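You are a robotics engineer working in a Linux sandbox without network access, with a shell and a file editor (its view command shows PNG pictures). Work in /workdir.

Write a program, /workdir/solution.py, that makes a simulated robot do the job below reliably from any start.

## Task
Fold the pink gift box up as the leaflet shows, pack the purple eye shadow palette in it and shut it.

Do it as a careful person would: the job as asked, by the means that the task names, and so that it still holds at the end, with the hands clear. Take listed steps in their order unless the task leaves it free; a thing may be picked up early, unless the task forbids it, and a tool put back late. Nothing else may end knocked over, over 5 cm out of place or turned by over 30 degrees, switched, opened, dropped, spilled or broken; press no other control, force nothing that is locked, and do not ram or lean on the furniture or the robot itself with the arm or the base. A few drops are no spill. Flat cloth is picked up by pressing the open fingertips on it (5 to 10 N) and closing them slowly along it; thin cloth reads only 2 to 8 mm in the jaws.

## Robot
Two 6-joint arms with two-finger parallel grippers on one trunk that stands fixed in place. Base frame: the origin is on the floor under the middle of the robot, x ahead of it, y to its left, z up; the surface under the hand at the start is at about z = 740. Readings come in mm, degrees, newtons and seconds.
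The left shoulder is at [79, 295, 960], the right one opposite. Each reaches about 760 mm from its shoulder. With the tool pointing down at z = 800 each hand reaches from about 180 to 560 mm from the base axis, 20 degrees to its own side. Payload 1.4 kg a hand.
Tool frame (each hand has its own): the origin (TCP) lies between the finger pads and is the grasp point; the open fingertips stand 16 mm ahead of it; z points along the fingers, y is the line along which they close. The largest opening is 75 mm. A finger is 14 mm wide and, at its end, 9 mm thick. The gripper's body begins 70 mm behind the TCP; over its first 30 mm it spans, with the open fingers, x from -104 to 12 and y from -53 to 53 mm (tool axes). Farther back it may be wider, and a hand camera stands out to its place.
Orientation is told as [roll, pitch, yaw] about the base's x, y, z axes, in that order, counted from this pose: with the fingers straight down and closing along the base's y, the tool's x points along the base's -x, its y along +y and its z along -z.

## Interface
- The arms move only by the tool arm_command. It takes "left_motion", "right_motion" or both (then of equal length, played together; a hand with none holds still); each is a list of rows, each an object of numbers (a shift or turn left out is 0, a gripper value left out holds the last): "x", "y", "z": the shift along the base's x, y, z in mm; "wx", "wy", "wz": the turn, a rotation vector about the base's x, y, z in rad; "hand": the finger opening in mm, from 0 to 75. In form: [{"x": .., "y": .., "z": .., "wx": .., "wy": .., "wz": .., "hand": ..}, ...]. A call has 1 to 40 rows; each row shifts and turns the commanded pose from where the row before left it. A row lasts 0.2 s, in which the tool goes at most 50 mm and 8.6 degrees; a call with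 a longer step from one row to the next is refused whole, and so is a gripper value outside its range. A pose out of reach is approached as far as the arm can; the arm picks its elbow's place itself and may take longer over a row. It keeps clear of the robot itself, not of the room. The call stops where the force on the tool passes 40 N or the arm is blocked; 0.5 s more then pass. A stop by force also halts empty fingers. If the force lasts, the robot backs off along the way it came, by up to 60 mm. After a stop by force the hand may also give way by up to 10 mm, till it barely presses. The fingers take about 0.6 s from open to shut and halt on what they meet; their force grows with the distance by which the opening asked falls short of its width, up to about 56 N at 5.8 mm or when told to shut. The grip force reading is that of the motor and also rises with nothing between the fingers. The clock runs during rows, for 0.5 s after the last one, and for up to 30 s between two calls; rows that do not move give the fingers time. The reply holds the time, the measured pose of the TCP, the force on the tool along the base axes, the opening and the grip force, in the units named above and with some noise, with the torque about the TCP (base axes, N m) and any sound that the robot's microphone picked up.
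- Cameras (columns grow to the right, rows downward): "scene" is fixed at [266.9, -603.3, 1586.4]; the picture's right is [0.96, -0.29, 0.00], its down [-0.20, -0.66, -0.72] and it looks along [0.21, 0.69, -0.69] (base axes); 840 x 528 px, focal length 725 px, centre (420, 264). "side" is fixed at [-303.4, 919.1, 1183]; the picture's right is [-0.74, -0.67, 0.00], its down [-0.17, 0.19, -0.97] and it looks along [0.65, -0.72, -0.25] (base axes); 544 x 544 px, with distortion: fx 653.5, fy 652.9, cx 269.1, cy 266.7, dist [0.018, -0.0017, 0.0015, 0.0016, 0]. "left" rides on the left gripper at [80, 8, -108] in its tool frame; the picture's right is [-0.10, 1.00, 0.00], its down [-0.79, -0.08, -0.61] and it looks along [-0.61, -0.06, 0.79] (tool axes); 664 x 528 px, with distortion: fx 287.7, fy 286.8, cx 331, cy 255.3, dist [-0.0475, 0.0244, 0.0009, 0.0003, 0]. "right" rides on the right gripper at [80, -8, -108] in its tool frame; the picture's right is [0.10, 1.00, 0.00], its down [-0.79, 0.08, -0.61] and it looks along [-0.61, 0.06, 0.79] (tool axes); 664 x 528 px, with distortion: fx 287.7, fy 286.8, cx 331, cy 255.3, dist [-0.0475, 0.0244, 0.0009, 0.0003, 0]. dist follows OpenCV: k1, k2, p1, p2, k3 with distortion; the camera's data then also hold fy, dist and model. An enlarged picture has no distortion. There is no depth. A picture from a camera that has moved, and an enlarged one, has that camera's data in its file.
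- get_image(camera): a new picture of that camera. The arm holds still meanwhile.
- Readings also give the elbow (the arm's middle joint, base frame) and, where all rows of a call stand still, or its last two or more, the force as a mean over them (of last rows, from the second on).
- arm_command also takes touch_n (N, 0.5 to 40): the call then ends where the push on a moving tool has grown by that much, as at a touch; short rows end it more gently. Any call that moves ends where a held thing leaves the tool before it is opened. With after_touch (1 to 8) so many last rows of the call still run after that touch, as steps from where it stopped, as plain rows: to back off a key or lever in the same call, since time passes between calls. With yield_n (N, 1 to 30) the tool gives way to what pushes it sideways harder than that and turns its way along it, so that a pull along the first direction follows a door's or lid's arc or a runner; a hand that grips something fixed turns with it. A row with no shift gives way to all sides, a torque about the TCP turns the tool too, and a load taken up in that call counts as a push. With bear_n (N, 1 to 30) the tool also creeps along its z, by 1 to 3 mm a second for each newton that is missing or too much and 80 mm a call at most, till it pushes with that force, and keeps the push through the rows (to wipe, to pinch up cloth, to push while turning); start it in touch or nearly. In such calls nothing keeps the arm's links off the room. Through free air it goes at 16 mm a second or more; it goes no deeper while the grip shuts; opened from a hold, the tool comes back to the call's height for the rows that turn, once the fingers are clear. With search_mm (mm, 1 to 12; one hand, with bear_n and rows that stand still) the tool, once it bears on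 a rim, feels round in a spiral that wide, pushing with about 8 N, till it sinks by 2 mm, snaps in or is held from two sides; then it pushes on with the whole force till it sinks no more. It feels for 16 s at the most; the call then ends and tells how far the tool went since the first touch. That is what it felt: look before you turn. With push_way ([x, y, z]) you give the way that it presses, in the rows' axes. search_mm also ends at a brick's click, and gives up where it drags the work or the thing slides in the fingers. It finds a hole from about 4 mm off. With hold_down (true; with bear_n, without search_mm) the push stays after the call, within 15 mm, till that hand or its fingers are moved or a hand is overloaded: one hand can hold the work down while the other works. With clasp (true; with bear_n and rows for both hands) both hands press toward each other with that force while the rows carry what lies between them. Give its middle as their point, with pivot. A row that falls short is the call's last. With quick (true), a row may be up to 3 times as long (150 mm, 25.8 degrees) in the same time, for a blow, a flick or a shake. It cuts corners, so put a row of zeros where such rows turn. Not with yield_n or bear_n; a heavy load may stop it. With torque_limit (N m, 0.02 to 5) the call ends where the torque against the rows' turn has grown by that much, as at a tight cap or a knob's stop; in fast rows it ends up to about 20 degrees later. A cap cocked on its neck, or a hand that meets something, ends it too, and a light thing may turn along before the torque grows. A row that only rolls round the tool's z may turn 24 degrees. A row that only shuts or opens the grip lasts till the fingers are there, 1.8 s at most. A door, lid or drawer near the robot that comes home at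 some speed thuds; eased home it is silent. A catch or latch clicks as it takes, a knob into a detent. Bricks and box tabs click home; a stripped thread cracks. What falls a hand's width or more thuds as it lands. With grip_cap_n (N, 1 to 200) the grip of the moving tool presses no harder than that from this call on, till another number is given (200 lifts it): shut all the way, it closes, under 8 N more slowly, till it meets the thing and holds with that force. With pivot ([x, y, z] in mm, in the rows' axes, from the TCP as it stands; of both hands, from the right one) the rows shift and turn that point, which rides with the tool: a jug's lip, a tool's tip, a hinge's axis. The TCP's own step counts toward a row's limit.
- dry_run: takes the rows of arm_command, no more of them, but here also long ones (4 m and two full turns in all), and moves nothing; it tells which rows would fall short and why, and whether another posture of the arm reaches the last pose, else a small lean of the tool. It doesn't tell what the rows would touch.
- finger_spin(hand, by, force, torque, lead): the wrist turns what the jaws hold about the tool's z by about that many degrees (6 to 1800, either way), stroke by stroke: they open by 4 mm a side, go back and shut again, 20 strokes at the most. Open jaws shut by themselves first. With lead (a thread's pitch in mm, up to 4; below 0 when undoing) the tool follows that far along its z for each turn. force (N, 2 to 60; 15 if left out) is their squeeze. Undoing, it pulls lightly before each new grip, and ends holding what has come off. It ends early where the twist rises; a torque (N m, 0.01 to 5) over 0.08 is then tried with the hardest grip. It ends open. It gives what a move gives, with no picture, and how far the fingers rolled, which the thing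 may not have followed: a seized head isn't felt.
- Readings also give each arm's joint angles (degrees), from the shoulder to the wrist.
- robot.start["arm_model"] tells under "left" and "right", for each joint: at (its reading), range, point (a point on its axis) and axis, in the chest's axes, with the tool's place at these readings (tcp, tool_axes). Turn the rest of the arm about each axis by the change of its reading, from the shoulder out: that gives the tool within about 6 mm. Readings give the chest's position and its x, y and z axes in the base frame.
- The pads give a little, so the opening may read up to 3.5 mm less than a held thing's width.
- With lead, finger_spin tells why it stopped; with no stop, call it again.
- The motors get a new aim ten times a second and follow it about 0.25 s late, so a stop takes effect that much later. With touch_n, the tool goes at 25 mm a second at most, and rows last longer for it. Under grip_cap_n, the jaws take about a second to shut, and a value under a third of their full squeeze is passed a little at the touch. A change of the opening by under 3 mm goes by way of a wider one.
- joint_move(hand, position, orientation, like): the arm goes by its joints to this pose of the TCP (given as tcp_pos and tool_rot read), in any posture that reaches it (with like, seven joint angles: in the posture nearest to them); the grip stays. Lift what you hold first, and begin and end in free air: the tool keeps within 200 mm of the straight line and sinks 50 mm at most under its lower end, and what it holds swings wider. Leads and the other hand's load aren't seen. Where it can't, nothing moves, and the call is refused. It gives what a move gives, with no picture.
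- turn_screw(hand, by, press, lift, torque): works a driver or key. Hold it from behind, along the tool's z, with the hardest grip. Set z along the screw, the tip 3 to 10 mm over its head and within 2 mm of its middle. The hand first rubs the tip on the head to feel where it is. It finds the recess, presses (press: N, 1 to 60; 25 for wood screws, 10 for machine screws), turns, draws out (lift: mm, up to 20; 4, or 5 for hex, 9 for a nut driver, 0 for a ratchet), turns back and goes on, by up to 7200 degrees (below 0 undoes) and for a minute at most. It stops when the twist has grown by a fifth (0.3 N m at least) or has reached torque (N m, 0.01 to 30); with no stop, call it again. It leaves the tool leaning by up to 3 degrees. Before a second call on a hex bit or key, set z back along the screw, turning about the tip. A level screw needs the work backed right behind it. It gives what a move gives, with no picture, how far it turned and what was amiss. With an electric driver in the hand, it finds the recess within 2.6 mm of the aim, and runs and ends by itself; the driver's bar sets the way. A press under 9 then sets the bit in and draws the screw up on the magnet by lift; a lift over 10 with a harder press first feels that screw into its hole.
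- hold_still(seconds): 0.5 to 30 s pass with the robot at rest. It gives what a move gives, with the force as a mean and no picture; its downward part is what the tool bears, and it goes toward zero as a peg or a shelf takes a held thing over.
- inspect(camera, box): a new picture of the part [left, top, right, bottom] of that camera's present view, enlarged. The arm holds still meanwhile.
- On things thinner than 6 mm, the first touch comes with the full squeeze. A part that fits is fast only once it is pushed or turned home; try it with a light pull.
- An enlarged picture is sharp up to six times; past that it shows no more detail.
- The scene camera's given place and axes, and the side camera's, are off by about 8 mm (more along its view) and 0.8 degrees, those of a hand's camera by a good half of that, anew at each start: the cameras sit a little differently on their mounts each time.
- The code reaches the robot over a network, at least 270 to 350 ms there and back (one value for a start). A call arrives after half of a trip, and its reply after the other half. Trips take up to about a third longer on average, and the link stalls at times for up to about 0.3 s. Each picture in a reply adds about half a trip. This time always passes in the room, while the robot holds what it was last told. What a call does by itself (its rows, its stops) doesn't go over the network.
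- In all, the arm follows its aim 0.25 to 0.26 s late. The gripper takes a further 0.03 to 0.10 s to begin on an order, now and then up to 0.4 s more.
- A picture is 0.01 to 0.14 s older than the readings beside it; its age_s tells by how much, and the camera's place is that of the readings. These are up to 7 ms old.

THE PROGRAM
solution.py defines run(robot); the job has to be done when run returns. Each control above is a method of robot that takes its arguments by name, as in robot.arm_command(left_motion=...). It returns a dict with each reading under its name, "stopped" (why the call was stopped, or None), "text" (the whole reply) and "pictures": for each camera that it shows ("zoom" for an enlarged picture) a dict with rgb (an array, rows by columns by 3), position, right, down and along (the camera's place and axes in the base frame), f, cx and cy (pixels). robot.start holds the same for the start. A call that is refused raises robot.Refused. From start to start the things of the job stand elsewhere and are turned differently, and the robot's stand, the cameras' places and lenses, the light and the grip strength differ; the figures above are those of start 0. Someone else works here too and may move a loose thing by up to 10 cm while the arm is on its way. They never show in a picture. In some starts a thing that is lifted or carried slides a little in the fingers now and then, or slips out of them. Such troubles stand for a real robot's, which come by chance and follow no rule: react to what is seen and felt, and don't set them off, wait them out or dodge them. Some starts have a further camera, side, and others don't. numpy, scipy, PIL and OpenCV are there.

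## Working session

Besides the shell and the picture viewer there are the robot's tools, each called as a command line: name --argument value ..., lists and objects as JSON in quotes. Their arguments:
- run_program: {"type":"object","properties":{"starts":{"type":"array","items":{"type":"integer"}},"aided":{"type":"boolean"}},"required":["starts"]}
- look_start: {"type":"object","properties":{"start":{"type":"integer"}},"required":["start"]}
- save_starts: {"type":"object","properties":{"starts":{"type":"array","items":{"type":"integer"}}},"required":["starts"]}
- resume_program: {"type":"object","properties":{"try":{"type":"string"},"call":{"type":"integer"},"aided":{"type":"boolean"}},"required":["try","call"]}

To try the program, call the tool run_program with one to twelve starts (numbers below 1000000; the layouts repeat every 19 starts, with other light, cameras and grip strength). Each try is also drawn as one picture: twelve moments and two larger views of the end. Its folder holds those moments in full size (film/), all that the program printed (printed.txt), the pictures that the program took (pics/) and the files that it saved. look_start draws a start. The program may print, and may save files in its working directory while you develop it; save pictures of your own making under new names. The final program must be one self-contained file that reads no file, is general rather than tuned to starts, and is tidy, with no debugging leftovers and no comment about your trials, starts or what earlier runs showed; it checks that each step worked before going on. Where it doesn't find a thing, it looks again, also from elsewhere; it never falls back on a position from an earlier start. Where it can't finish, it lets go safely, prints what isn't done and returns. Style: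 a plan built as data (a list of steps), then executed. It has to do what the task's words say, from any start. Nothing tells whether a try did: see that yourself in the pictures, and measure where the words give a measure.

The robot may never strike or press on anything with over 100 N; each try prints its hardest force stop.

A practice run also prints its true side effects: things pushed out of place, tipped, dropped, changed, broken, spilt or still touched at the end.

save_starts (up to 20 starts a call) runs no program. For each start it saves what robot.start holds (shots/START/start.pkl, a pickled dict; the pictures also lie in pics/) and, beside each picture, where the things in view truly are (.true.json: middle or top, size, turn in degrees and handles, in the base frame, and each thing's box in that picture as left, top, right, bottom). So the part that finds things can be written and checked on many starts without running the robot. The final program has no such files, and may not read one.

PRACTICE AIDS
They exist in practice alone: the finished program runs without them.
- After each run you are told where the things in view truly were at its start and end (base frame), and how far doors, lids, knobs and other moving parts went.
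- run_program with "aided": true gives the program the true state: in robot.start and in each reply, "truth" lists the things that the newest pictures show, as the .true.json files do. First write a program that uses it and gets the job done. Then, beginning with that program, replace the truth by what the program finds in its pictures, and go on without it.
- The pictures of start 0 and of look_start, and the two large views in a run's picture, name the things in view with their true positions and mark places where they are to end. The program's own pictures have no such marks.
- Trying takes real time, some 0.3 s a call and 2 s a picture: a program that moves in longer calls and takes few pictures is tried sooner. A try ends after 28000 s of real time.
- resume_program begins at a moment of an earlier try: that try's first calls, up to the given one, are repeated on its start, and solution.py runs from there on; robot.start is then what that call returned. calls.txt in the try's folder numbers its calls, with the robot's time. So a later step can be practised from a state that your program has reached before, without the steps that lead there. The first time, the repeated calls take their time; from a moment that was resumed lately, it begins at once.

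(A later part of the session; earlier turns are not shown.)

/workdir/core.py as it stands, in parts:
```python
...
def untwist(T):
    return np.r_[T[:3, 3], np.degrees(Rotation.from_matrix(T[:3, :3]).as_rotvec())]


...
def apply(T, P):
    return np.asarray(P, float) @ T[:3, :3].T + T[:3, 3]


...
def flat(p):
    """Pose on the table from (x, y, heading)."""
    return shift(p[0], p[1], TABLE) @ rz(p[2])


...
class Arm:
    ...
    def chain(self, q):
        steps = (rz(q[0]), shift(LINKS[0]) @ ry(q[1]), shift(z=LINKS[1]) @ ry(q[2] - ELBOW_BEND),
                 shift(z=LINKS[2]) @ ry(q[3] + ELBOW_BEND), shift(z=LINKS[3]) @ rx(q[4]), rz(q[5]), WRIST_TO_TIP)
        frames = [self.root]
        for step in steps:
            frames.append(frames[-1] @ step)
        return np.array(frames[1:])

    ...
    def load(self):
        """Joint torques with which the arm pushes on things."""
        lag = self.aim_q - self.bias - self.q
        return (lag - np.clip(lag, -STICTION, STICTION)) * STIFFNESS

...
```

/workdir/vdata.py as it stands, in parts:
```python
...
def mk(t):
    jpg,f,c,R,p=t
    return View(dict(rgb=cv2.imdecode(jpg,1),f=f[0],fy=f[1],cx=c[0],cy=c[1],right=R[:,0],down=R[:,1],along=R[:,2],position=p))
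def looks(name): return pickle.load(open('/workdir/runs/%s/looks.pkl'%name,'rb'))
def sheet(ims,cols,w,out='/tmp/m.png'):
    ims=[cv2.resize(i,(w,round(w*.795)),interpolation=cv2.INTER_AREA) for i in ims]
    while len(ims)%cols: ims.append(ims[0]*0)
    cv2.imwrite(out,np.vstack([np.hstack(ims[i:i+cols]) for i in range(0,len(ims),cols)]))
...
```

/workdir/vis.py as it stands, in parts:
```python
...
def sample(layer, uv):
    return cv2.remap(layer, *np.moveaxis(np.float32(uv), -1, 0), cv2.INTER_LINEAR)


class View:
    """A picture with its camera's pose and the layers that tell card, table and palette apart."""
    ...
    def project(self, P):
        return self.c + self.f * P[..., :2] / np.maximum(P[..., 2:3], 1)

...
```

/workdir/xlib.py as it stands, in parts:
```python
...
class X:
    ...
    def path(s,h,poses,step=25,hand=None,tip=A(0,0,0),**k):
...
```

View /tmp/m.png

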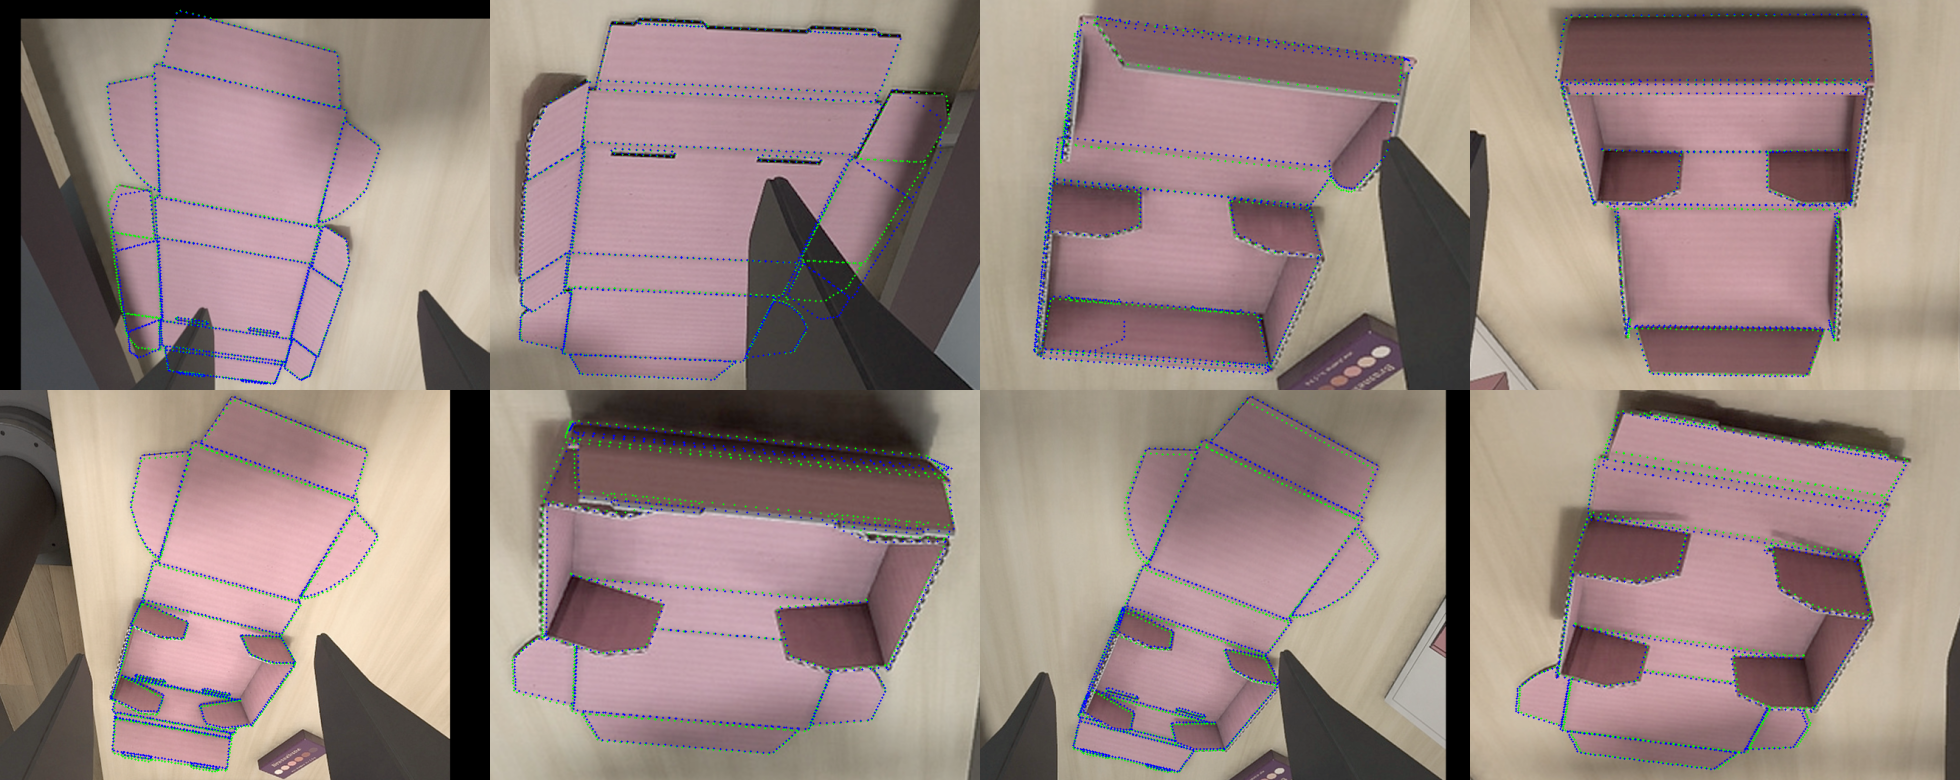

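```bash
cd /workdir; export OMP_NUM_THREADS=1 OPENBLAS_NUM_THREADS=1; cat > /tmp/t7.py <<'E'
import sys; sys.path.insert(0,'/workdir')
from vdata import *
for st in (19,20,22,24,25,26,27,34):
    name='046_start%d'%st; R=pickle.load(open('/tmp/tr_%s.pkl'%name,'rb')); print(name,end=' ')
    for call,place,ang,q,n,d,e,T,moved,dt in R:
        if 'front' in moved: print('%d:%.0f/%.0f/%.0f(%+.0f%+.0f)'%(call,T['front'],T['top'],T['inner'],ang['front']-T['front'],e['curl']),end=' ')
    print()
E
python /tmp/t7.py; for s in 19 20 24 25 26 27 34; do echo == $s; sed -n '/step crease the top/,/step crease the left wing/p' runs/046_start$s/say.txt | cut -c1-150 | head -32; done
```

```text
046_start19 287:-0/1/10(+1-5) 299:0/1/10(+0-2) 313:50/1/13(-5+14) 323:49/1/13(-4+7) 336:39/53/9(+1+0) 359:89/71/104(+1-6) 382:89/87/92(-0-3) 
046_start20 262:-0/1/-1(-1+1) 272:0/3/5(-4+8) 282:0/3/5(-3+6) 292:0/4/10(+1-1) 306:48/6/13(+2-1) 316:47/6/13(+2-1) 329:37/59/5(+2+0) 352:52/59/40(+2-2) 375:89/71/104(-1-5) 395:90/70/107(-1-5) 415:89/71/105(-1-4) 435:89/88/91(+0-2) 
046_start22 220:-0/0/6(+1-3) 230:-0/2/13(-0+1) 239:0/2/13(-1+3) 250:48/3/15(+0-0) 259:47/3/15(+1-1) 272:38/53/11(+1-0) 295:90/70/108(-2-3) 315:89/89/90(-1-1) 
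046_start24 257:0/1/2(-1+3) 267:-0/2/9(-1+3) 277:-0/2/9(-3+8) 287:-0/2/13(-2+5) 301:48/3/16(-1+2) 311:47/3/16(-0-1) 324:38/52/11(-1+2) 346:90/70/108(-3-2) 367:89/89/90(-2-1) 
046_start25 273:-0/2/5(-2+5) 283:-0/2/11(-0+1) 296:48/5/14(+0+2) 308:47/4/14(+1+0) 321:38/54/10(+2-1) 344:90/70/106(-1-3) 364:54/54/61(+2+2) 385:39/44/20(+3-2) 397:40/53/30(+1-1) 420:31/95/84(+2-2) 429:30/93/84(+2-2) 452:19/101/82(+3-3) 475:18/101/82(+2-3) 
046_start26 253:0/2/4(+1-1) 263:-0/4/12(+4-10) 277:48/5/14(-1+2) 286:47/5/14(+1+1) 299:38/51/10(-2+9) 320:89/71/104(-0-6) 343:89/71/105(-1-5) 366:89/87/92(-1-2) 
046_start27 269:0/4/5(+0+2) 279:0/4/5(+0+0) 289:-0/4/10(-1+3) 303:49/6/13(+0+0) 315:48/6/13(+1-2) 326:38/52/9(+1-0) 349:89/79/100(-2-3) 365:89/82/97(-1-2) 375:89/90/89(-1-2) 
046_start34 245:-0/1/7(+2-5) 255:-0/1/14(+3-7) 267:-0/1/14(+2-3) 279:49/1/16(-4+7) 288:48/1/16(-3+5) 301:38/56/12(-0+0) 322:89/80/99(-2-1) 337:89/82/98(-1-2) 347:89/90/89(-1-1) 
== 19
323 step crease the top of the front wall
   329 pinch [24. -4. 34.] tilt -28 F [-0. -0. -2.] w 2.4 g 56 inner=2.9 top=8.3 front=51.3
   330 bent 112 [47. -8. 12.] tilt 24 F [  3.  -0. -18.] w 2.1 g 56 inner=8.9 top=91.2 front=25.9
   LOOK 336 t=896 [374.  47.  -5.] front=39 top=53 inner=9
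336 step roll the inner wall over the ears
   343 curl [-11.   1.  42.] tilt -52 F [-5.  0. -1.] w 40.3 g 2 inner=13.0 fL=99.9 fR=104.0 sL=78.2 sR=75.2 top=52.4 front=88.8
   344 curl [-16.   3.  37.] tilt -16 F [  1.  -0. -13.] w 33.7 g 1 inner=25.8 fL=93.8 fR=108.5 sL=88.1 sR=89.5 top=75.3 front=90.8
   347 curl [-5. -1.  2.] tilt 1 F [-0. -0. -6.] w 30.4 g 3 inner=54.3 fL=89.5 fR=89.5 sL=90.1 sR=90.2 top=97.5 front=88.6
   353 clinch [-6.  2.  9.] tilt -0 F [-0. -0. -0.] w 13.0 g 1 inner=103.7 top=71.0 front=89.4
   LOOK 359 t=952 [375.  46.  -4.] front=89 top=71 inner=104
359 step click the tabs into their slots
   370 clinch [-6. -1.  9.] tilt -1 F [0. 0. 0.] w 12.7 g 0 inner=103.2 top=75.5 front=89.5
   NOTE 377 ['heard: click, click']
   377 press [-7. -0. 45.] tilt -0 F [  0.   0. -24.] w 0.0 g 43 inner=92.1 top=86.9 front=89.5
   LOOK 382 t=996 [377.  45.  -3.] front=89 top=87 inner=92
382 step crease the left wing
== 20
316 step crease the top of the front wall
   322 pinch [25. -9. 32.] tilt -25 F [ 1.  0. -1.] w 2.3 g 56 inner=1.1 top=11.4 front=52.9
   323 bent 112 [ 47. -10.   9.] tilt 23 F [  2.   1. -16.] w 2.0 g 56 inner=0.9 top=101.7 front=24.1
   LOOK 329 t=865 [379.  53.  -5.] front=37 top=59 inner=5
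329 step roll the inner wall over the ears
   336 curl [-9. -0. 41.] tilt -52 F [-5.  0. -1.] w 40.6 g 2 inner=9.4 fL=98.0 fR=98.7 sL=77.5 sR=77.0 top=60.4 front=84.3
   337 curl [-18.   1.  44.] tilt -17 F [ -1.   1. -14.] w 33.6 g 1 inner=20.2 fL=110.6 fR=112.3 sL=82.8 sR=82.4 top=62.5 front=92.4
   340 curl [-16.   0.  36.] tilt -2 F [ -2.   1. -15.] w 29.6 g 2 inner=26.3 fL=90.8 fR=101.3 sL=88.5 sR=91.9 top=85.9 front=88.0
   346 clinch [-11.   2.  24.] tilt -2 F [-1.  0. -7.] w 14.8 g 14 inner=73.0 top=88.9 front=88.5
   LOOK 352 t=921 [376.  47.  -5.] front=52 top=59 inner=40
352 step roll the inner wall over the ears
   359 curl [-9. -1. 39.] tilt -52 F [-4. -0. -0.] w 40.4 g 2 inner=38.8 fL=91.7 fR=90.0 sL=80.2 sR=80.5 top=52.4 front=81.8
   360 curl [-17.  -1.  36.] tilt -21 F [-5.  0. -5.] w 34.3 g 2 inner=54.0 fL=96.7 fR=96.3 sL=82.7 sR=82.5 top=48.2 front=91.2
   363 curl [-16.   2.   1.] tilt -0 F [ 1. -0. -4.] w 30.0 g 6 inner=64.1 fL=89.5 fR=89.5 sL=88.9 sR=89.0 top=86.2 front=89.2
   369 clinch [-5.  1.  7.] tilt -0 F [ 0. -0.  0.] w 13.2 g 0 inner=104.5 top=70.7 front=89.3
   LOOK 375 t=977 [376.  45.  -5.] front=89 top=71 inner=104
375 step click the tabs into their slots
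   386 clinch [-5. -1.  6.] tilt -0 F [ 0. -0. -0.] w 13.2 g 0 inner=107.7 top=70.2 front=89.6
   390 press [-8.  4. 47.] tilt -0 F [ -1.   1. -26.] w 0.1 g 40 inner=106.9 top=70.8 front=89.6
   LOOK 395 t=1018 [377.  45.  -5.] front=90 top=70 inner=107
395 step click the tabs into their slots
   406 clinch [-6.  1.  8.] tilt -0 F [-0. -0. -0.] w 13.3 g 0 inner=105.7 top=70.7 front=89.5
   410 press [-8.  3. 47.] tilt -0 F [ -1.   1. -25.] w 0.1 g 40 inner=104.7 top=71.5 front=89.4
   LOOK 415 t=1058 [377.  46.  -4.] front=89 top=71 inner=105
415 step click the tabs into their slots
   423 clinch [-7.  1.  7.] tilt -0 F [-0. -0. -0.] w 13.2 g 0 inner=103.4 top=75.3 front=89.5
   NOTE 430 ['heard: click, click']
   430 press [-10.   4.  45.] tilt -1 F [ -1.   1. -25.] w 0.0 g 41 inner=91.3 top=87.7 front=89.5
   LOOK 435 t=1099 [378.  46.  -3.] front=89 top=88 inner=91
435 step crease the left wing
== 24
311 step crease the top of the front wall
   317 pinch [27. -8. 32.] tilt -25 F [ 1. -0. -0.] w 2.5 g 54 inner=3.8 top=11.9 front=50.3
   318 bent 112 [ 51. -12.   8.] tilt 23 F [  2.  -0. -14.] w 2.2 g 54 inner=11.0 top=90.8 front=26.1
   LOOK 324 t=877 [374.  47.  -5.] front=38 top=52 inner=11
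324 step roll the inner wall over the ears
   330 curl [-9. -2. 42.] tilt -52 F [-5. -0. -1.] w 40.1 g 1 inner=15.7 fL=96.0 fR=98.3 sL=77.6 sR=75.9 top=50.9 front=86.1
   331 curl [-17.  -1.  40.] tilt -17 F [  1.  -0. -12.] w 32.9 g 1 inner=27.4 fL=102.5 fR=107.7 sL=85.2 sR=85.4 top=65.8 front=91.2
   334 curl [-7. -2.  1.] tilt 1 F [ 0. -0. -3.] w 30.1 g 2 inner=62.4 fL=89.6 fR=89.6 sL=88.9 sR=88.9 top=89.3 front=88.3
   340 clinch [-6.  1.  8.] tilt -0 F [-0. -0. -0.] w 13.2 g 0 inner=108.1 top=70.0 front=89.7
   LOOK 346 t=933 [374.  47.  -5.] front=90 top=70 inner=108
346 step click the tabs into their slots
   355 clinch [-4.  1.  6.] tilt 0 F [-0. -0. -1.] w 13.4 g 0 inner=102.6 top=76.2 front=89.5
   NOTE 362 ['heard: click, click']
   362 press [-8.  2. 44.] tilt -1 F [  0.  -0. -23.] w 0.0 g 37 inner=90.8 top=88.3 front=89.6
   LOOK 367 t=975 [375.  46.  -5.] front=89 top=89 inner=90
367 step crease the left wing
== 25
308 step crease the top of the front wall
   314 pinch [27. -6. 32.] tilt -26 F [-0. -0. -1.] w 2.6 g 56 inner=3.0 top=11.4 front=50.2
   315 bent 112 [47. -8. 10.] tilt 23 F [  2.  -1. -16.] w 2.3 g 56 inner=7.7 top=93.6 front=25.9
   LOOK 321 t=856 [383.  44.  -6.] front=38 top=54 inner=10
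321 step roll the inner wall over the ears
   328 curl [-10.  -0.  41.] tilt -52 F [-5.  0. -1.] w 40.1 g 2 inner=13.9 fL=96.8 fR=98.7 sL=77.9 sR=76.7 top=55.2 front=85.5
   329 curl [-17.   1.  46.] tilt -18 F [ -1.  -0. -15.] w 33.7 g 2 inner=27.4 fL=106.6 fR=109.7 sL=80.8 sR=79.9 top=52.1 front=92.7
   332 curl [-10.  -0.   2.] tilt 1 F [ 0. -0. -4.] w 30.3 g 2 inner=54.0 fL=89.5 fR=89.5 sL=90.0 sR=90.0 top=97.6 front=88.4
   338 clinch [-6.  1.  5.] tilt 0 F [ 0. -0.  1.] w 13.4 g 0 inner=105.7 top=70.6 front=89.5
   LOOK 344 t=912 [383.  44.  -5.] front=90 top=70 inner=106
344 step click the tabs into their slots
   355 clinch [-4. -1.  6.] tilt -0 F [0. 0. 1.] w 13.3 g 1 inner=102.8 top=71.3 front=89.3
   359 press [-7.  2. 47.] tilt -1 F [  0.  -0. -25.] w 0.2 g 40 inner=100.9 top=72.4 front=89.1
   LOOK 364 t=952 [382.  42.  -5.] front=54 top=54 inner=61
364 step click the tabs into their slots
   375 clinch [-6.  1.  6.] tilt -1 F [ 0. -0.  2.] w 13.0 g 0 inner=45.1 top=44.8 front=30.5
   380 press [12. -3.  2.] tilt 4 F [ 1. -1. -9.] w 1.9 g 56 inner=5.2 top=87.8 front=25.4
   LOOK 385 t=993 [386.  70.  -5.] front=39 top=44 inner=20
385 move [376.  50.  -5.]
   LOOK 397 t=1017 [389.  48.  -5.] front=40 top=53 inner=30
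397 step click the tabs into their slots
   408 clinch [-6. -0. 10.] tilt -1 F [ 0. -0.  1.] w 13.2 g 0 inner=82.9 top=95.1 front=30.2
   415 press [10. -8.  7.] tilt 4 F [  1.  -0. -10.] w 0.0 g 40 inner=83.9 top=97.8 front=30.9
   LOOK 420 t=1060 [392.  28.  -2.] front=31 top=95 inner=84
420 move [376.  50.  -5.]
   LOOK 429 t=1081 [381.  49.  -6.] front=30 top=93 inner=84
429 step click the tabs into their slots
   440 clinch [-5. -1. 12.] tilt -0 F [0. 0. 0.] w 13.3 g 0 inner=79.9 top=99.9 front=12.3
   447 press [11. -9.  9.] tilt 4 F [  1.   0. -10.] w 0.1 g 39 inner=81.5 top=103.0 front=7.9
   LOOK 452 t=1124 [388.  50.  -6.] front=19 top=101 inner=82
452 step click the tabs into their slots
   463 clinch [-3. -3. 10.] tilt 0 F [-0.  0.  1.] w 12.9 g 1 inner=79.0 top=100.7 front=9.5
== 26
286 step crease the top of the front wall
   292 pinch [27. -8. 31.] tilt -24 F [ 0.  0. -0.] w 2.2 g 50 inner=5.5 top=12.8 front=48.5
   293 bent 112 [ 50. -11.  12.] tilt 25 F [  3.  -0. -18.] w 2.1 g 51 inner=13.1 top=87.8 front=25.7
   LOOK 299 t=809 [374.  43.  -6.] front=38 top=51 inner=10
299 step roll the inner wall over the ears
   304 curl [-12.  -0.  43.] tilt -52 F [-4.  0. -0.] w 40.1 g 1 inner=14.2 fL=99.9 fR=103.0 sL=78.0 sR=75.5 top=48.0 front=89.9
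   305 curl [-15.   0.  39.] tilt -16 F [  1.  -0. -12.] w 33.8 g 1 inner=27.8 fL=100.9 fR=106.6 sL=85.3 sR=85.7 top=66.4 front=91.1
   308 curl [-7. -2.  1.] tilt 1 F [ 0. -0. -2.] w 28.1 g 3 inner=66.2 fL=89.6 fR=89.6 sL=88.9 sR=88.9 top=89.0 front=88.3
   314 clinch [-4.  0.  6.] tilt 0 F [-0. -0.  0.] w 13.5 g 0 inner=103.8 top=71.0 front=89.4
   LOOK 320 t=864 [375.  41.  -5.] front=89 top=71 inner=104
320 step click the tabs into their slots
   331 clinch [-5. -1.  8.] tilt -0 F [0. 0. 1.] w 13.3 g 0 inner=106.3 top=70.5 front=89.5
   338 press [-5. -0. 45.] tilt 0 F [  1.  -0. -24.] w 0.0 g 39 inner=105.1 top=71.4 front=89.4
   LOOK 343 t=910 [376.  41.  -4.] front=89 top=71 inner=105
343 step click the tabs into their slots
   354 clinch [-7. -0.  9.] tilt -0 F [ 0.  0. -0.] w 13.2 g 0 inner=105.1 top=73.6 front=89.6
   NOTE 361 ['heard: click, click']
   361 press [-6.  0. 44.] tilt -0 F [  1.  -0. -23.] w 0.2 g 36 inner=92.2 top=86.9 front=89.6
   LOOK 366 t=955 [377.  42.  -3.] front=89 top=87 inner=92
366 step crease the left wing
== 27
315 step crease the top of the front wall
   319 pinch [29. -8. 31.] tilt -24 F [-0. -0. -1.] w 2.7 g 51 inner=3.0 top=15.7 front=47.8
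   320 bent 112 [ 50. -11.  11.] tilt 23 F [  2.  -0. -15.] w 2.2 g 51 inner=10.7 top=90.1 front=25.2
   LOOK 326 t=869 [378.  39.  -5.] front=38 top=52 inner=9
326 step roll the inner wall over the ears
   333 curl [-10.  -1.  42.] tilt -52 F [-5. -0. -1.] w 40.4 g 1 inner=13.0 fL=96.5 fR=100.3 sL=78.5 sR=75.7 top=54.2 front=86.3
   334 curl [-15.   1.  37.] tilt -17 F [  2.  -0. -10.] w 32.8 g 1 inner=25.0 fL=100.2 fR=106.5 sL=86.9 sR=87.7 top=72.7 front=91.0
   337 curl [-7. -1.  1.] tilt 1 F [ 0. -0. -2.] w 30.2 g 3 inner=54.1 fL=89.5 fR=89.5 sL=90.2 sR=90.5 top=97.6 front=88.4
   343 clinch [-4. -1.  6.] tilt 0 F [-0.  0.  1.] w 12.6 g 0 inner=99.6 top=79.3 front=89.4
   LOOK 349 t=924 [377.  39.  -4.] front=89 top=79 inner=100
349 step click the tabs into their slots
   NOTE 357 ['heard: click, click']
   360 clinch [-5.  1.  8.] tilt -0 F [-0. -0. -0.] w 12.4 g 0 inner=97.4 top=81.5 front=89.4
   LOOK 365 t=955 [377.  39.  -4.] front=89 top=82 inner=97
365 step press the front wall home
   370 press [-9.  2. 45.] tilt -0 F [  1.  -0. -24.] w 0.1 g 40 inner=88.9 top=90.2 front=89.5
   LOOK 375 t=976 [377.  39.  -4.] front=89 top=90 inner=89
375 step crease the left wing
== 34
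288 step crease the top of the front wall
   294 pinch [26. -9. 33.] tilt -24 F [ 1.  0. -0.] w 2.3 g 60 inner=7.7 top=8.6 front=50.4
   295 bent 112 [ 58. -13.  10.] tilt 26 F [  1.   1. -15.] w 2.0 g 60 inner=7.0 top=96.3 front=25.4
   LOOK 301 t=811 [379.  49.  -5.] front=38 top=56 inner=12
301 step roll the inner wall over the ears
   306 curl [-10.   0.  40.] tilt -51 F [-4. -0.  0.] w 40.3 g 2 inner=16.2 fL=99.0 fR=99.6 sL=76.8 sR=76.4 top=52.6 front=86.5
   307 curl [-16.   0.  38.] tilt -16 F [ -0.   1. -11.] w 33.1 g 2 inner=26.9 fL=106.2 fR=106.6 sL=86.3 sR=86.3 top=68.2 front=91.3
   310 curl [-6. -1.  4.] tilt 2 F [-0.  0. -5.] w 29.4 g 3 inner=56.0 fL=89.5 fR=89.5 sL=90.0 sR=90.0 top=97.5 front=88.8
   316 clinch [-6.  0.  7.] tilt -0 F [-0. -0. -0.] w 12.5 g 0 inner=98.7 top=80.2 front=89.4
   LOOK 322 t=864 [380.  50.  -6.] front=89 top=80 inner=99
322 step click the tabs into their slots
   NOTE 328 ['heard: click, click']
   332 clinch [-6.  1.  7.] tilt 0 F [-0. -0. -1.] w 12.9 g 0 inner=97.5 top=81.5 front=89.4
   LOOK 337 t=893 [380.  52.  -6.] front=89 top=82 inner=98
337 step press the front wall home
   342 press [-10.   0.  44.] tilt -0 F [  1.   1. -24.] w 0.1 g 44 inner=88.9 top=90.1 front=89.5
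   LOOK 347 t=914 [380.  52.  -6.] front=89 top=90 inner=89
347 step crease the left wing
```

```bash
cd /workdir; export OMP_NUM_THREADS=1 OPENBLAS_NUM_THREADS=1; cat > /tmp/t8.py <<'E'
import sys; sys.path.insert(0,'/workdir')
from vdata import *
for st in (19,20,22,24,25,26,27,34):
    name='046_start%d'%st; L=looks(name); last=None; print(name,end=' ')
    for l in L:
        p=l['palette']
        if p is not None and (last is None or np.abs(p-last).max()>3): print(l['call'],p.round(),end=' '); last=p
    print()
E
python /tmp/t8.py; head -30 runs/046_start24/say.txt | cut -c1-160; tail -22 runs/046_start24/say.txt | cut -c1-160; for s in 19 20 25 26 27 34; do echo == $s; grep -v holder runs/046_start$s/say.txt | sed -n '1,/step fold the first/p' | cut -c1-120; done; ls runs/046_start24
```

```text
046_start19 83 [481. -54.  96.] 101 [530. -80.  60.] 513 [379.  37.  -2.] 
046_start20 86 [ 616.  -97. -170.] 104 [ 569. -103.  140.] 564 [369.  32.  -1.] 589 [369.  28.  -1.] 
046_start22 73 [ 328. -179.  144.] 456 [364.  37.   1.] 479 [363.  29.   0.] 
046_start24 73 [ 224. -192.  172.] 87 [ 227.  -97. -176.] 105 [ 356. -204.  100.] 508 [381.  46.  -5.] 533 [377.  22.  -5.] 
046_start25 72 [ 235.  -63. -178.] 90 [ 412. -172.  180.] 
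046_start26 73 [352. -29. 167.] 91 [ 517.  -61. -120.] 506 [373.  42. 176.] 531 [371.  26. 176.] 
046_start27 86 [ 587.  -20. -179.] 104 [ 529.  -83. -119.] 515 [380.  48. 177.] 540 [377.  35. 178.] 
046_start34 73 [254. -55. 149.] 91 [ 520. -103.   79.] 478 [366.  44.  -1.] 
0 step find the blank
3 step slide the blank to the middle
   8 press [-2. 79. -1.] tilt -0 F [ 0. -0. -9.] w 0.2 g 41 
   9 dragged [ 62. 161.  -0.] tilt 1 F [ 2.  3. -9.] w 0.2 g 41 
13 step measure the arms
   holder left low z 0.1 F [ 0. -0. -7.]
   holder left low z -0.1 F [  0.  -0. -13.]
   holder left low z -1.0 F [ -0.  -0. -22.]
   holder right low z -0.5 F [-0. -0. -6.]
   holder right low z 0.1 F [ -0.  -0. -12.]
   holder right low z 0.3 F [ -1.  -0. -23.]
67 cal 24 2.5 [375.4 122.1  40.2] [0.1 0.3 0.5 0.4 0.2 0.1] [   5.    2.   19.   55.   48.   50. -246.] [   5.    2.   13.   39.   55.   50. -295.]
   LOOK 73 t=155 [377. 122.  40.] 
73 step put the palette aside
73 park [ 360. -200.  100.] 32.266303815848715
   80 grip [2. 2. 3.] tilt 10 F [-0.  0.  0.] w 0.1 g 0 
80 TROUBLE the fingers missed the palette
   LOOK 87 t=183 [377. 122.  40.] 
87 step put the palette aside
87 park [ 360. -200.  100.] 31.643754087073795
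   94 grip [2. 1. 3.] tilt 10 F [-0.  0.  0.] w 53.4 g 21 
   LOOK 105 t=222 [377. 122.  40.] 
105 step fold the first side up
   107 down 0.6 [12.  0.  0.] tilt -2 F [  1.  -0. -14.] w 74.2 g 0 sR=0.2
   109 shut [10. -2.  0.] tilt -1 F [ -0.  -1. -22.] w 67.4 g 12 sR=1.1
   110 roll [-4. -3. 10.] tilt 19 F [ -0.   0. -18.] w 42.3 g 0 sR=7.8
   LOOK 117 t=250 [375. 117.  39.] sideL=0 sideR=8
117 step fold the first side up
   119 down 0.5 [12. -2.  0.] tilt -2 F [  1.  -0. -14.] w 75.0 g 0 sR=7.8
   121 shut [10. -5.  1.] tilt -1 F [ -0.  -0. -23.] w 68.4 g 9 sR=8.2
   LOOK 467 t=1287 [378.  50.  -5.] flap=60
467 step raise the back wall
   469 pinch [153.  -1.  11.] tilt -30 F [-1.  0. -1.] w 1.6 g 54 back=-0.0 lid=-0.0 flap=60.2 bearL=90.3 bearR=88.6
   472 up 55 [ 77.  -1. 131.] tilt 16 F [-1.  0.  1.] w 1.6 g 54 back=48.1 lid=10.6 flap=46.9 bearL=90.3 bearR=88.6
   475 free [130.  -1. 118.] tilt -1 F [0. 0. 2.] w 39.6 g 0 back=21.2 lid=0.4 flap=53.3 bearL=90.3 bearR=88.6
   LOOK 479 t=1324 [379.  49.  -5.] back=21 lid=0 flap=53
479 step stand the back wall up
   483 upright [ -6.  -2. 107.] tilt -46 F [-2.  1. -2.] w 0.1 g 42 back=90.6 lid=8.8 flap=53.3 bearL=90.3 bearR=90.0
   486 free [123.  -2. 103.] tilt -45 F [-0.  1. -0.] w 0.1 g 41 back=47.8 lid=0.9 flap=53.3 bearL=90.2 bearR=89.8
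   LOOK 490 t=1368 [380.  48.  -4.] back=48 lid=1 flap=53
490 step pack the palette
   497 grip [ 1. -1.  3.] tilt -1 F [-1. -0. -3.] w 53.1 g 21 
   LOOK 508 t=1402 [381.  45.  -5.] 
508 step shut the lid
515 lower e=26.5 [-3.  3.] [-1. -0.] [-3. -9.] [  1. -15.] 90.6 63.0 53.3
521 tuck e=28.9 [5. 1.] [-3.  6.] [-7. -7.] [ 8. -1.] 89.2 60.7 128.4
522 sink e=16.3 [ 1. -2.] [-1. 10.] [ -8. -11.] [ 8. -0.] 84.7 75.5 119.3
523 in e=14.6 [ 18. -10.] [ 3. 20.] [  0. -14.] [-2.  6.] 84.8 76.7 120.1
524 home e=1.5 [10.  2.] [2. 4.] [  2. -15.] [-0.  1.] 87.0 93.7 85.8
   525 held [-41.  -3.  42.] tilt -1 F [  2.  -0. -15.] w 50.1 g 0 back=87.1 lid=94.5 flap=85.0
   527 free [-33.   0.  88.] tilt -0 F [-0.  0.  1.] w 50.4 g 0 back=87.2 lid=94.5 flap=85.0
   LOOK 533 t=1472 [377.  27.  -5.] back=87 lid=94 flap=85
== 19
0 step find the blank
3 step slide the blank to the middle
   8 press [ 0. 80. -2.] tilt 0 F [-0. -0. -9.] w 0.1 g 44 
   9 dragged [ 28. 193.   1.] tilt -1 F [  1.   3. -10.] w 0.1 g 44 
13 step slide the blank to the middle
   18 press [-2. 77. -0.] tilt -0 F [  0.  -0. -10.] w 0.0 g 42 
   19 dragged [  5. 115.   1.] tilt -1 F [ 1.  3. -9.] w 0.0 g 42 
23 step measure the arms
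77 cal 24 2.7 [400.9 164.9 116. ] [0.6 0.4 0.1 0.6 0.9 0.4] [   5.    1.   19.   57.   49.   50. -151.] [   5.    2.   1
   LOOK 83 t=170 [404. 164. 116.] 
83 step put the palette aside
83 park [530. -80.  60.] 33.887713101659834
   90 grip [-1.  2.  1.] tilt 10 F [-0.  0.  1.] w 53.4 g 21 
   LOOK 101 t=200 [404. 164. 116.] 
101 step fold the first side up
== 20
0 step find the blank
4 step slide the blank to the middle
   9 press [-3. 77. -3.] tilt -0 F [ 0.  0. -8.] w 0.0 g 39 
   10 dragged [-98.  84.   0.] tilt 2 F [ -4.   0. -10.] w 0.0 g 38 
15 step slide the blank to the middle
   20 press [ 1. 77. -1.] tilt -0 F [  0.   0. -10.] w 0.0 g 40 
   21 dragged [-30.  79.   0.] tilt 1 F [-4.  1. -9.] w 0.0 g 40 
26 step measure the arms
80 cal 23 3.5 [376.4  89.3   2.8] [0.7 0.8 0.1 0.2 0.1 0. ] [  5.   3.  12.  54.  56.  50. -37.] [   5.    4.   14.   42
   LOOK 86 t=177 [380.  93.   3.] 
86 step put the palette aside
86 park [ 570. -100.  140.] 34.085821317242875
   93 grip [3. 0. 3.] tilt -30 F [1. 0. 1.] w 53.1 g 20 
   LOOK 104 t=211 [380.  93.   3.] 
104 step fold the first side up
== 25
0 step find the blank
3 step slide the blank to the middle
   8 press [-1. 79. -0.] tilt -0 F [ 0. -0. -9.] w 0.0 g 39 
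   9 dragged [24. 22. -1.] tilt 0 F [ 1. -3. -8.] w 0.0 g 39 
13 step measure the arms
67 cal 24 2.8 [343.7 120.8  -3.4] [0.1 0.1 0.  0.7 0.8 0.2] [ 5.  4. 10. 63. 54. 50. 25.] [   5.    5.   10.   47.   58.
   LOOK 72 t=151 [349. 120.  -4.] 
72 step put the palette aside
72 park [ 410. -170.    0.] 30.89245369564651
   79 grip [ 1. -0.  3.] tilt 10 F [-0.  0.  0.] w 53.3 g 21 
   LOOK 90 t=183 [349. 120.  -4.] 
90 step fold the first side up
== 26
0 step find the blank
3 step slide the blank to the middle
   8 press [ 1. 76. -3.] tilt 0 F [-0.  0. -9.] w 0.0 g 38 
   9 dragged [40. 12. -1.] tilt 1 F [ 2. -4. -8.] w 0.0 g 38 
13 step measure the arms
67 cal 24 3.2 [311.8 174.1 -99.7] [0.3 0.1 0.3 0.3 0.2 0.1] [   5.    1.   16.   63.   46.   50. -199.] [  5.   2.  11. 
   LOOK 73 t=153 [ 316.  168. -101.] 
73 step put the palette aside
73 park [520. -60.  60.] 17.141052405853376
   80 grip [1. 0. 1.] tilt -10 F [0. 0. 1.] w 53.2 g 24 
   LOOK 91 t=186 [ 316.  168. -101.] 
91 step fold the first side up
== 27
0 step find the blank
4 step slide the blank to the middle
   9 press [ 0. -2. -0.] tilt -4 F [-0.  0. -9.] w 0.0 g 39 
   NOTE 10 ["left hand out of reach, approached as far as the arm can: row 22 (row 22: the arm would meet the robot's bo
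   10 dragged [ 157. -155.    3.] tilt -4 F [0. 0. 0.] w 0.0 g 40 
15 step slide the blank to the middle
   20 press [ 3. 78. -3.] tilt 0 F [ -0.   0. -10.] w 0.4 g 39 
   21 dragged [33. 47. -1.] tilt 1 F [  2.  -2. -10.] w 0.4 g 39 
26 step measure the arms
80 cal 24 2.7 [ 286.7  164.5 -106.2] [0.3 0.4 0.8 0.6 0.6 0. ] [   5.    2.   20.   55.   50.   50. -205.] [   5.    3. 
   LOOK 86 t=178 [ 295.  159. -108.] 
86 step put the palette aside
86 park [530. -80.  60.] 33.356967888141334
   93 grip [1. 0. 6.] tilt -30 F [0. 0. 0.] w 53.1 g 25 
   LOOK 104 t=212 [ 295.  159. -108.] 
104 step fold the first side up
== 34
0 step find the blank
3 step slide the blank to the middle
   8 press [-1. 77.  0.] tilt -0 F [ 0.  0. -9.] w 0.0 g 46 
   9 dragged [-38.  87.   1.] tilt 0 F [-4.  1. -9.] w 0.0 g 46 
13 step measure the arms
67 cal 24 2.9 [413.  158.5  83.5] [0.4 0.4 0.1 0.4 0.4 0.1] [   5.    2.   14.   52.   46.   50. -187.] [  5.   3.  15. 
   LOOK 73 t=150 [415. 158.  84.] 
73 step put the palette aside
73 park [ 520. -100.   80.] 29.603217650954655
   80 grip [0. 1. 3.] tilt 10 F [ 0.  0. -1.] w 53.1 g 23 
   LOOK 91 t=188 [415. 158.  84.] 
91 step fold the first side up
calls.txt
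film
film.png
log.pkl
looks.pkl
pics
printed.txt
say.txt
solution.py
states.pkl
```

```bash
cd /workdir; export OMP_NUM_THREADS=1 OPENBLAS_NUM_THREADS=1; cat > /tmp/p1.py <<'E'
import sys; sys.path.insert(0,'/workdir')
from vdata import *
ims=[]
for st in (19,20,22,24,27,34):
    L=looks('046_start%d'%st)
    for l in (L[0],[l for l in L if len(l['views'])>2][-2]):
        v=mk(l['views'][2]); ims.append(v.rgb[...,::-1])
sheet(ims,4,490)
E
python /tmp/p1.py
```

```text
(no output)
```

View /tmp/m.png

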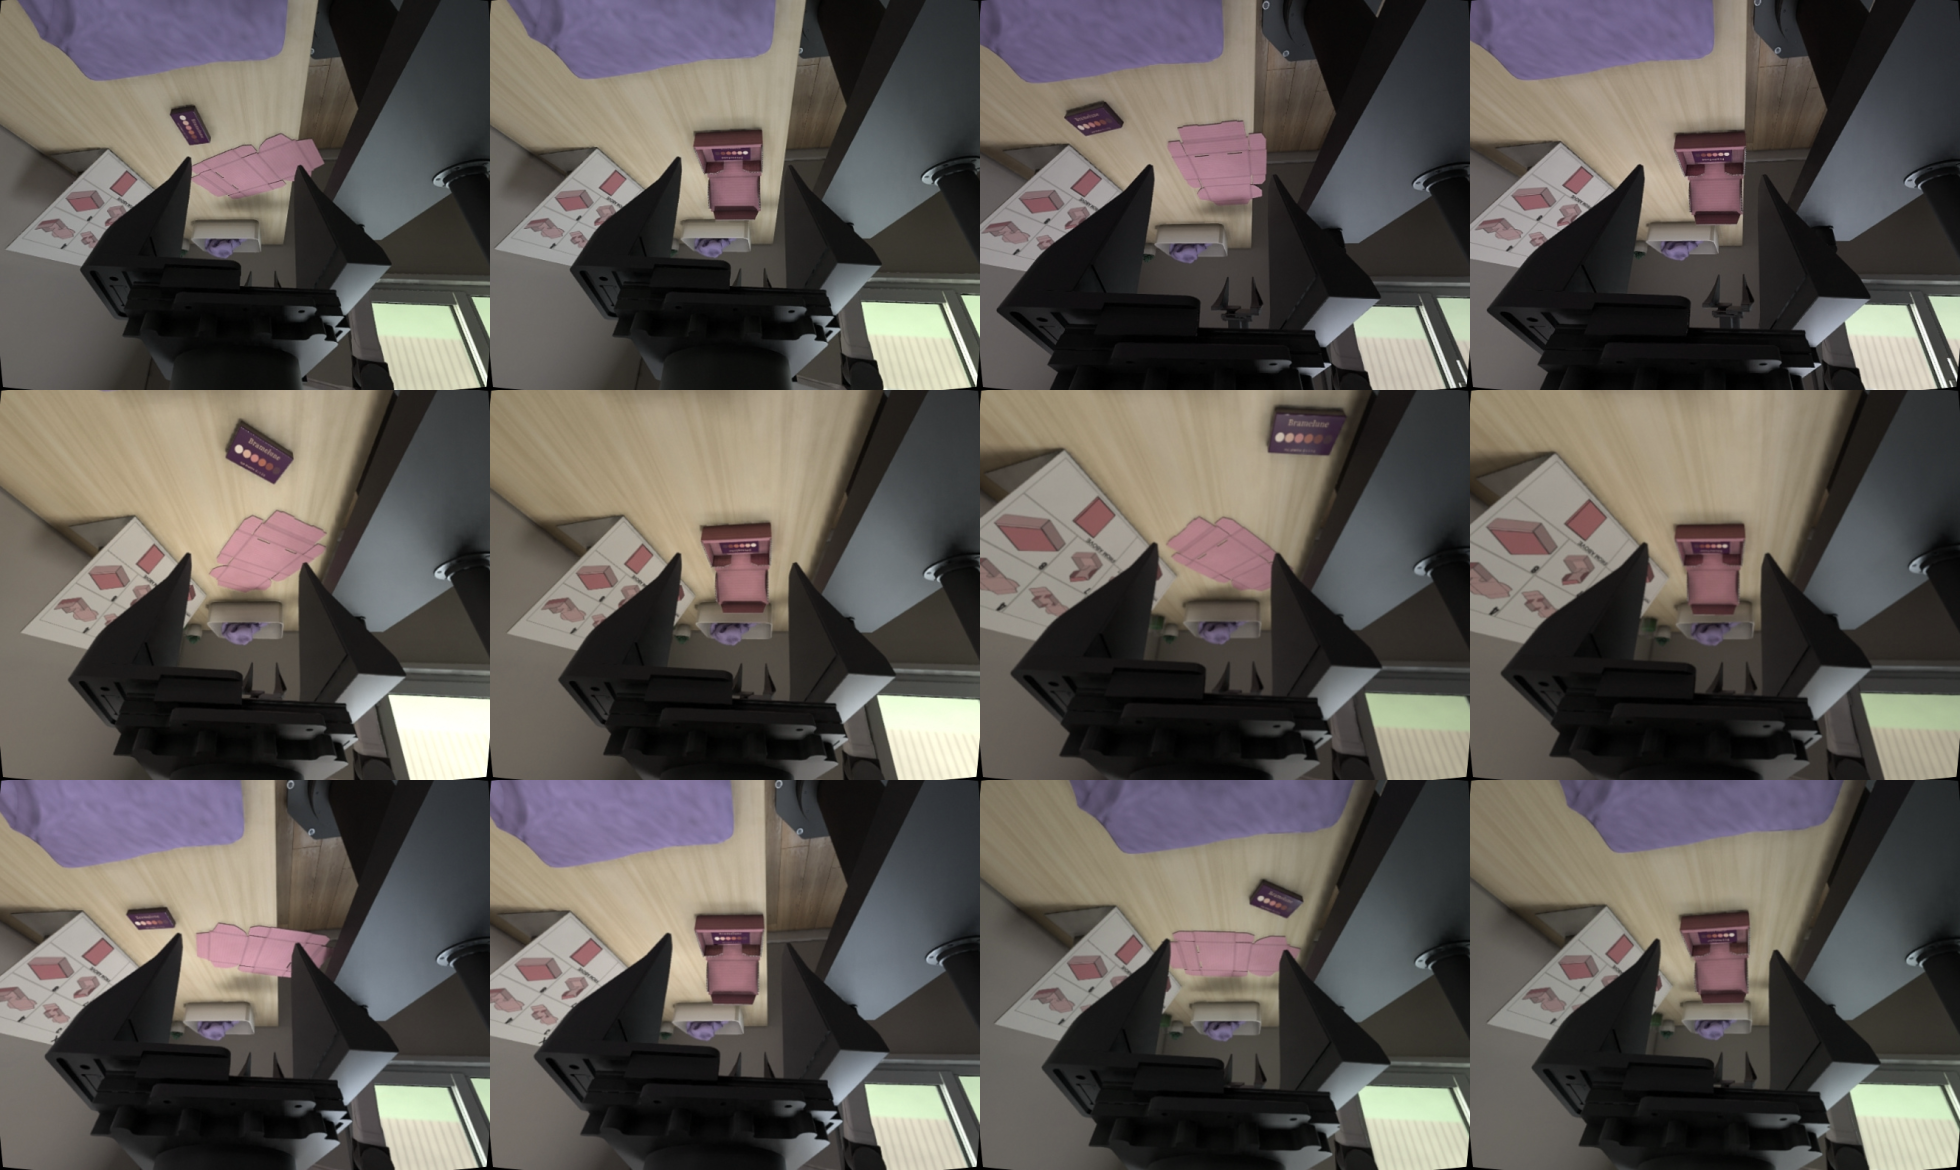

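```bash
cd /workdir; export OMP_NUM_THREADS=1 OPENBLAS_NUM_THREADS=1; cat > /tmp/p2.py <<'E'
import sys,json; sys.path.insert(0,'/workdir')
from vdata import *
def pts(v,P):
    uv=v.project(apply(inv(v.pose),P))[None]; return np.array([np.median(sample(a,uv)) for a in(v.magenta,v.warmth,v.light,v.peak)])
np.set_printoptions(precision=2)
for st in (19,20,22,24,25,26,27,34):
    L=looks('046_start%d'%st); l=L[0]; v=mk(l['views'][2]); g=np.array([(x,y,18) for x in range(-40,41,4) for y in range(-20,21,4)])
    t=pts(v,g*(1,1,0)+(450,-20,740)) ; p=pts(v,apply(flat(l['palette']),g)); s=pts(v,g*(1,1,0)+(450,-270,750)); b=pts(v,apply(flat(l['box']),g*(1,1,0)))
    l2=[l for l in L if len(l['views'])>2][-2]; v2=mk(l2['views'][2]); d=pts(v2,apply(flat(l2['box']),g[:,[0,2,1]]*(1,0,.5)+(0,-58,22)))
    print(st,v.f.round(),'table',t,'pal',p-t*(1,1,1,0),'shirt',s-t*(1,1,1,0),'box',b-t*(1,1,1,0),'dark',d-t*(1,1,1,0))
for n in range(19):
    S=pickle.load(open('shots/%d/start.pkl'%n,'rb')); out=[]
    for h in HANDS:
        a=Arm(h,S); v=View(S['pictures'][h]); out.append((untwist(inv(a.chain(a.q)[6]@a.mount)@v.pose).round(1),v.f.round(),v.c.round(),v.rgb.shape[:2]))
    print(n,*out[0],'|',*out[1])
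E
python /tmp/p2.py
```

```text
19 [288. 287.] table [ -0.06   0.16   4.81 130.91] pal [ 0.71 -0.08 -0.66 69.22] shirt [  0.4   -0.36  -0.09 126.21] box [  0.41   0.01   0.27 180.66] dark [ 0.46  0.25 -0.66 77.2 ]
20 [288. 287.] table [  0.38   0.19   4.96 161.61] pal [ 0.24 -0.1  -0.83 67.48] shirt [  0.01  -0.38  -0.28 121.39] box [  0.02  -0.01   0.07 172.75] dark [ 0.07  0.23 -0.98 65.75]
22 [288. 287.] table [ -0.09   0.27   5.25 208.93] pal [ 0.68 -0.13 -0.95 82.  ] shirt [  0.01  -0.02  -0.28 157.75] box [  0.43  -0.02  -0.08 205.41] dark [ 0.45  0.26 -1.04 86.66]
24 [288. 287.] table [ -0.08   0.26   5.08 177.28] pal [ 0.44 -0.2  -0.73 78.59] shirt [ 0.08 -0.26 -5.08  0.  ] box [  0.44  -0.01  -0.08 172.95] dark [ 0.45  0.26 -0.98 77.59]
25 [288. 287.] table [ -0.06   0.22   5.1  176.08] pal [ 0.37 -0.17 -0.62 89.95] shirt [ 0.06 -0.22 -5.1   0.  ] box [  0.44  -0.02  -0.05 177.93] dark [  0.43  -0.02  -0.12 166.69]
26 [288. 287.] table [ -0.07   0.29   5.03 168.15] pal [ 0.78 -0.11 -0.9  70.75] shirt [  0.44  -0.39  -0.45 103.41] box [  0.46  -0.02  -0.   179.73] dark [ 0.53  0.19 -1.   71.3 ]
27 [288. 287.] table [ -0.07   0.21   5.25 202.68] pal [ 0.55 -0.08 -0.74 99.41] shirt [ 0.07 -0.21 -5.25  0.  ] box [  0.44  -0.02  -0.08 200.08] dark [ 0.48  0.21 -1.05 82.31]
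34 [288. 287.] table [ -0.1    0.21   5.08 169.97] pal [ 0.49 -0.14 -0.77 76.2 ] shirt [ 0.42 -0.38 -0.61 94.09] box [  0.44  -0.02   0.   181.57] dark [ 0.49  0.22 -0.98 73.53]
0 [-0.3  0.9  0.6 -0.   0.   0. ] [288. 287.] [331. 255.] (528, 664) | [-0.5  0.1 -0.3 -0.1  0.  -0. ] [288. 287.] [331. 255.] (528, 664)
1 [-1.4 -0.6 -0.4 -0.  -0.   0. ] [288. 287.] [331. 255.] (528, 664) | [ 0.9  0.3 -0.2 -0.  -0.   0.1] [288. 287.] [331. 255.] (528, 664)
2 [-0.1 -1.3 -0.6 -0.   0.1  0. ] [288. 287.] [331. 255.] (528, 664) | [ 0.6  1.   0.3  0.   0.1 -0. ] [288. 287.] [331. 255.] (528, 664)
3 [-1.4  0.5  0.4  0.1 -0.   0.1] [288. 287.] [331. 255.] (528, 664) | [ 0.6 -0.2 -0.6  0.1 -0.   0. ] [288. 287.] [331. 255.] (528, 664)
4 [-1.8 -0.4 -0.3 -0.  -0.  -0. ] [288. 287.] [331. 255.] (528, 664) | [ 1.   0.2 -0.5  0.  -0.  -0. ] [288. 287.] [331. 255.] (528, 664)
5 [-0.1  1.4  1.1  0.  -0.   0. ] [288. 287.] [331. 255.] (528, 664) | [-0.1 -0.  -0.5  0.  -0.   0.1] [288. 287.] [331. 255.] (528, 664)
6 [-1.  -0.8 -0.3  0.  -0.1  0. ] [288. 287.] [331. 255.] (528, 664) | [ 1.1  0.9  0.  -0.  -0.   0.1] [288. 287.] [331. 255.] (528, 664)
7 [ 0.5  0.8  0.9 -0.1  0.   0. ] [288. 287.] [331. 255.] (528, 664) | [-0.5  0.5 -0.1 -0.1  0.1  0. ] [288. 287.] [331. 255.] (528, 664)
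8 [-1.4 -0.6  0.   0.   0.  -0.1] [288. 287.] [331. 255.] (528, 664) | [ 1.1  0.2 -0.1  0.1  0.  -0.1] [288. 287.] [331. 255.] (528, 664)
9 [-0.8 -0.9 -0.2 -0.  -0.1 -0.1] [288. 287.] [331. 255.] (528, 664) | [ 1.1  0.5  0.2  0.  -0.1 -0. ] [288. 287.] [331. 255.] (528, 664)
10 [ 0.3 -0.9 -0.6 -0.1  0.   0. ] [288. 287.] [331. 255.] (528, 664) | [ 0.5  1.2  0.2 -0.1  0.   0. ] [288. 287.] [331. 255.] (528, 664)
11 [ 0.8  0.7  0.9  0.   0.  -0. ] [288. 287.] [331. 255.] (528, 664) | [-0.4  0.3 -0.1  0.   0.   0. ] [288. 287.] [331. 255.] (528, 664)
12 [ 0.7  1.4  1.1 -0.   0.1  0. ] [288. 287.] [331. 255.] (528, 664) | [-0.7  0.4 -0.2 -0.   0.   0. ] [288. 287.] [331. 255.] (528, 664)
13 [-0.1 -0.5 -0.6 -0.   0.  -0. ] [288. 287.] [331. 255.] (528, 664) | [ 0.7  0.5  0.2  0.  -0.  -0. ] [288. 287.] [331. 255.] (528, 664)
14 [ 0.7 -0.9 -0.4  0.  -0.1 -0.1] [288. 287.] [331. 255.] (528, 664) | [ 0.3  1.1  0.3  0.1 -0.1 -0.1] [288. 287.] [331. 255.] (528, 664)
15 [-1.3  0.3  0.6 -0.1  0.  -0. ] [288. 287.] [331. 255.] (528, 664) | [ 0.5 -0.3 -0.5 -0.  -0.  -0.1] [288. 287.] [331. 255.] (528, 664)
16 [-0.6  1.1  0.8 -0.1 -0.  -0.1] [288. 287.] [331. 255.] (528, 664) | [ 0.1 -0.2 -0.5 -0.  -0.1 -0. ] [288. 287.] [331. 255.] (528, 664)
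17 [-1.3 -0.1  0.5  0.1  0.1 -0. ] [288. 287.] [331. 255.] (528, 664) | [ 0.8  0.  -0.4 -0.  -0.   0. ] [288. 287.] [331. 255.] (528, 664)
18 [ 1.1 -0.7 -0.2  0.1  0.  -0. ] [288. 287.] [331. 255.] (528, 664) | [0.2 1.2 0.3 0.  0.  0. ] [288. 287.] [331. 255.] (528, 664)
```

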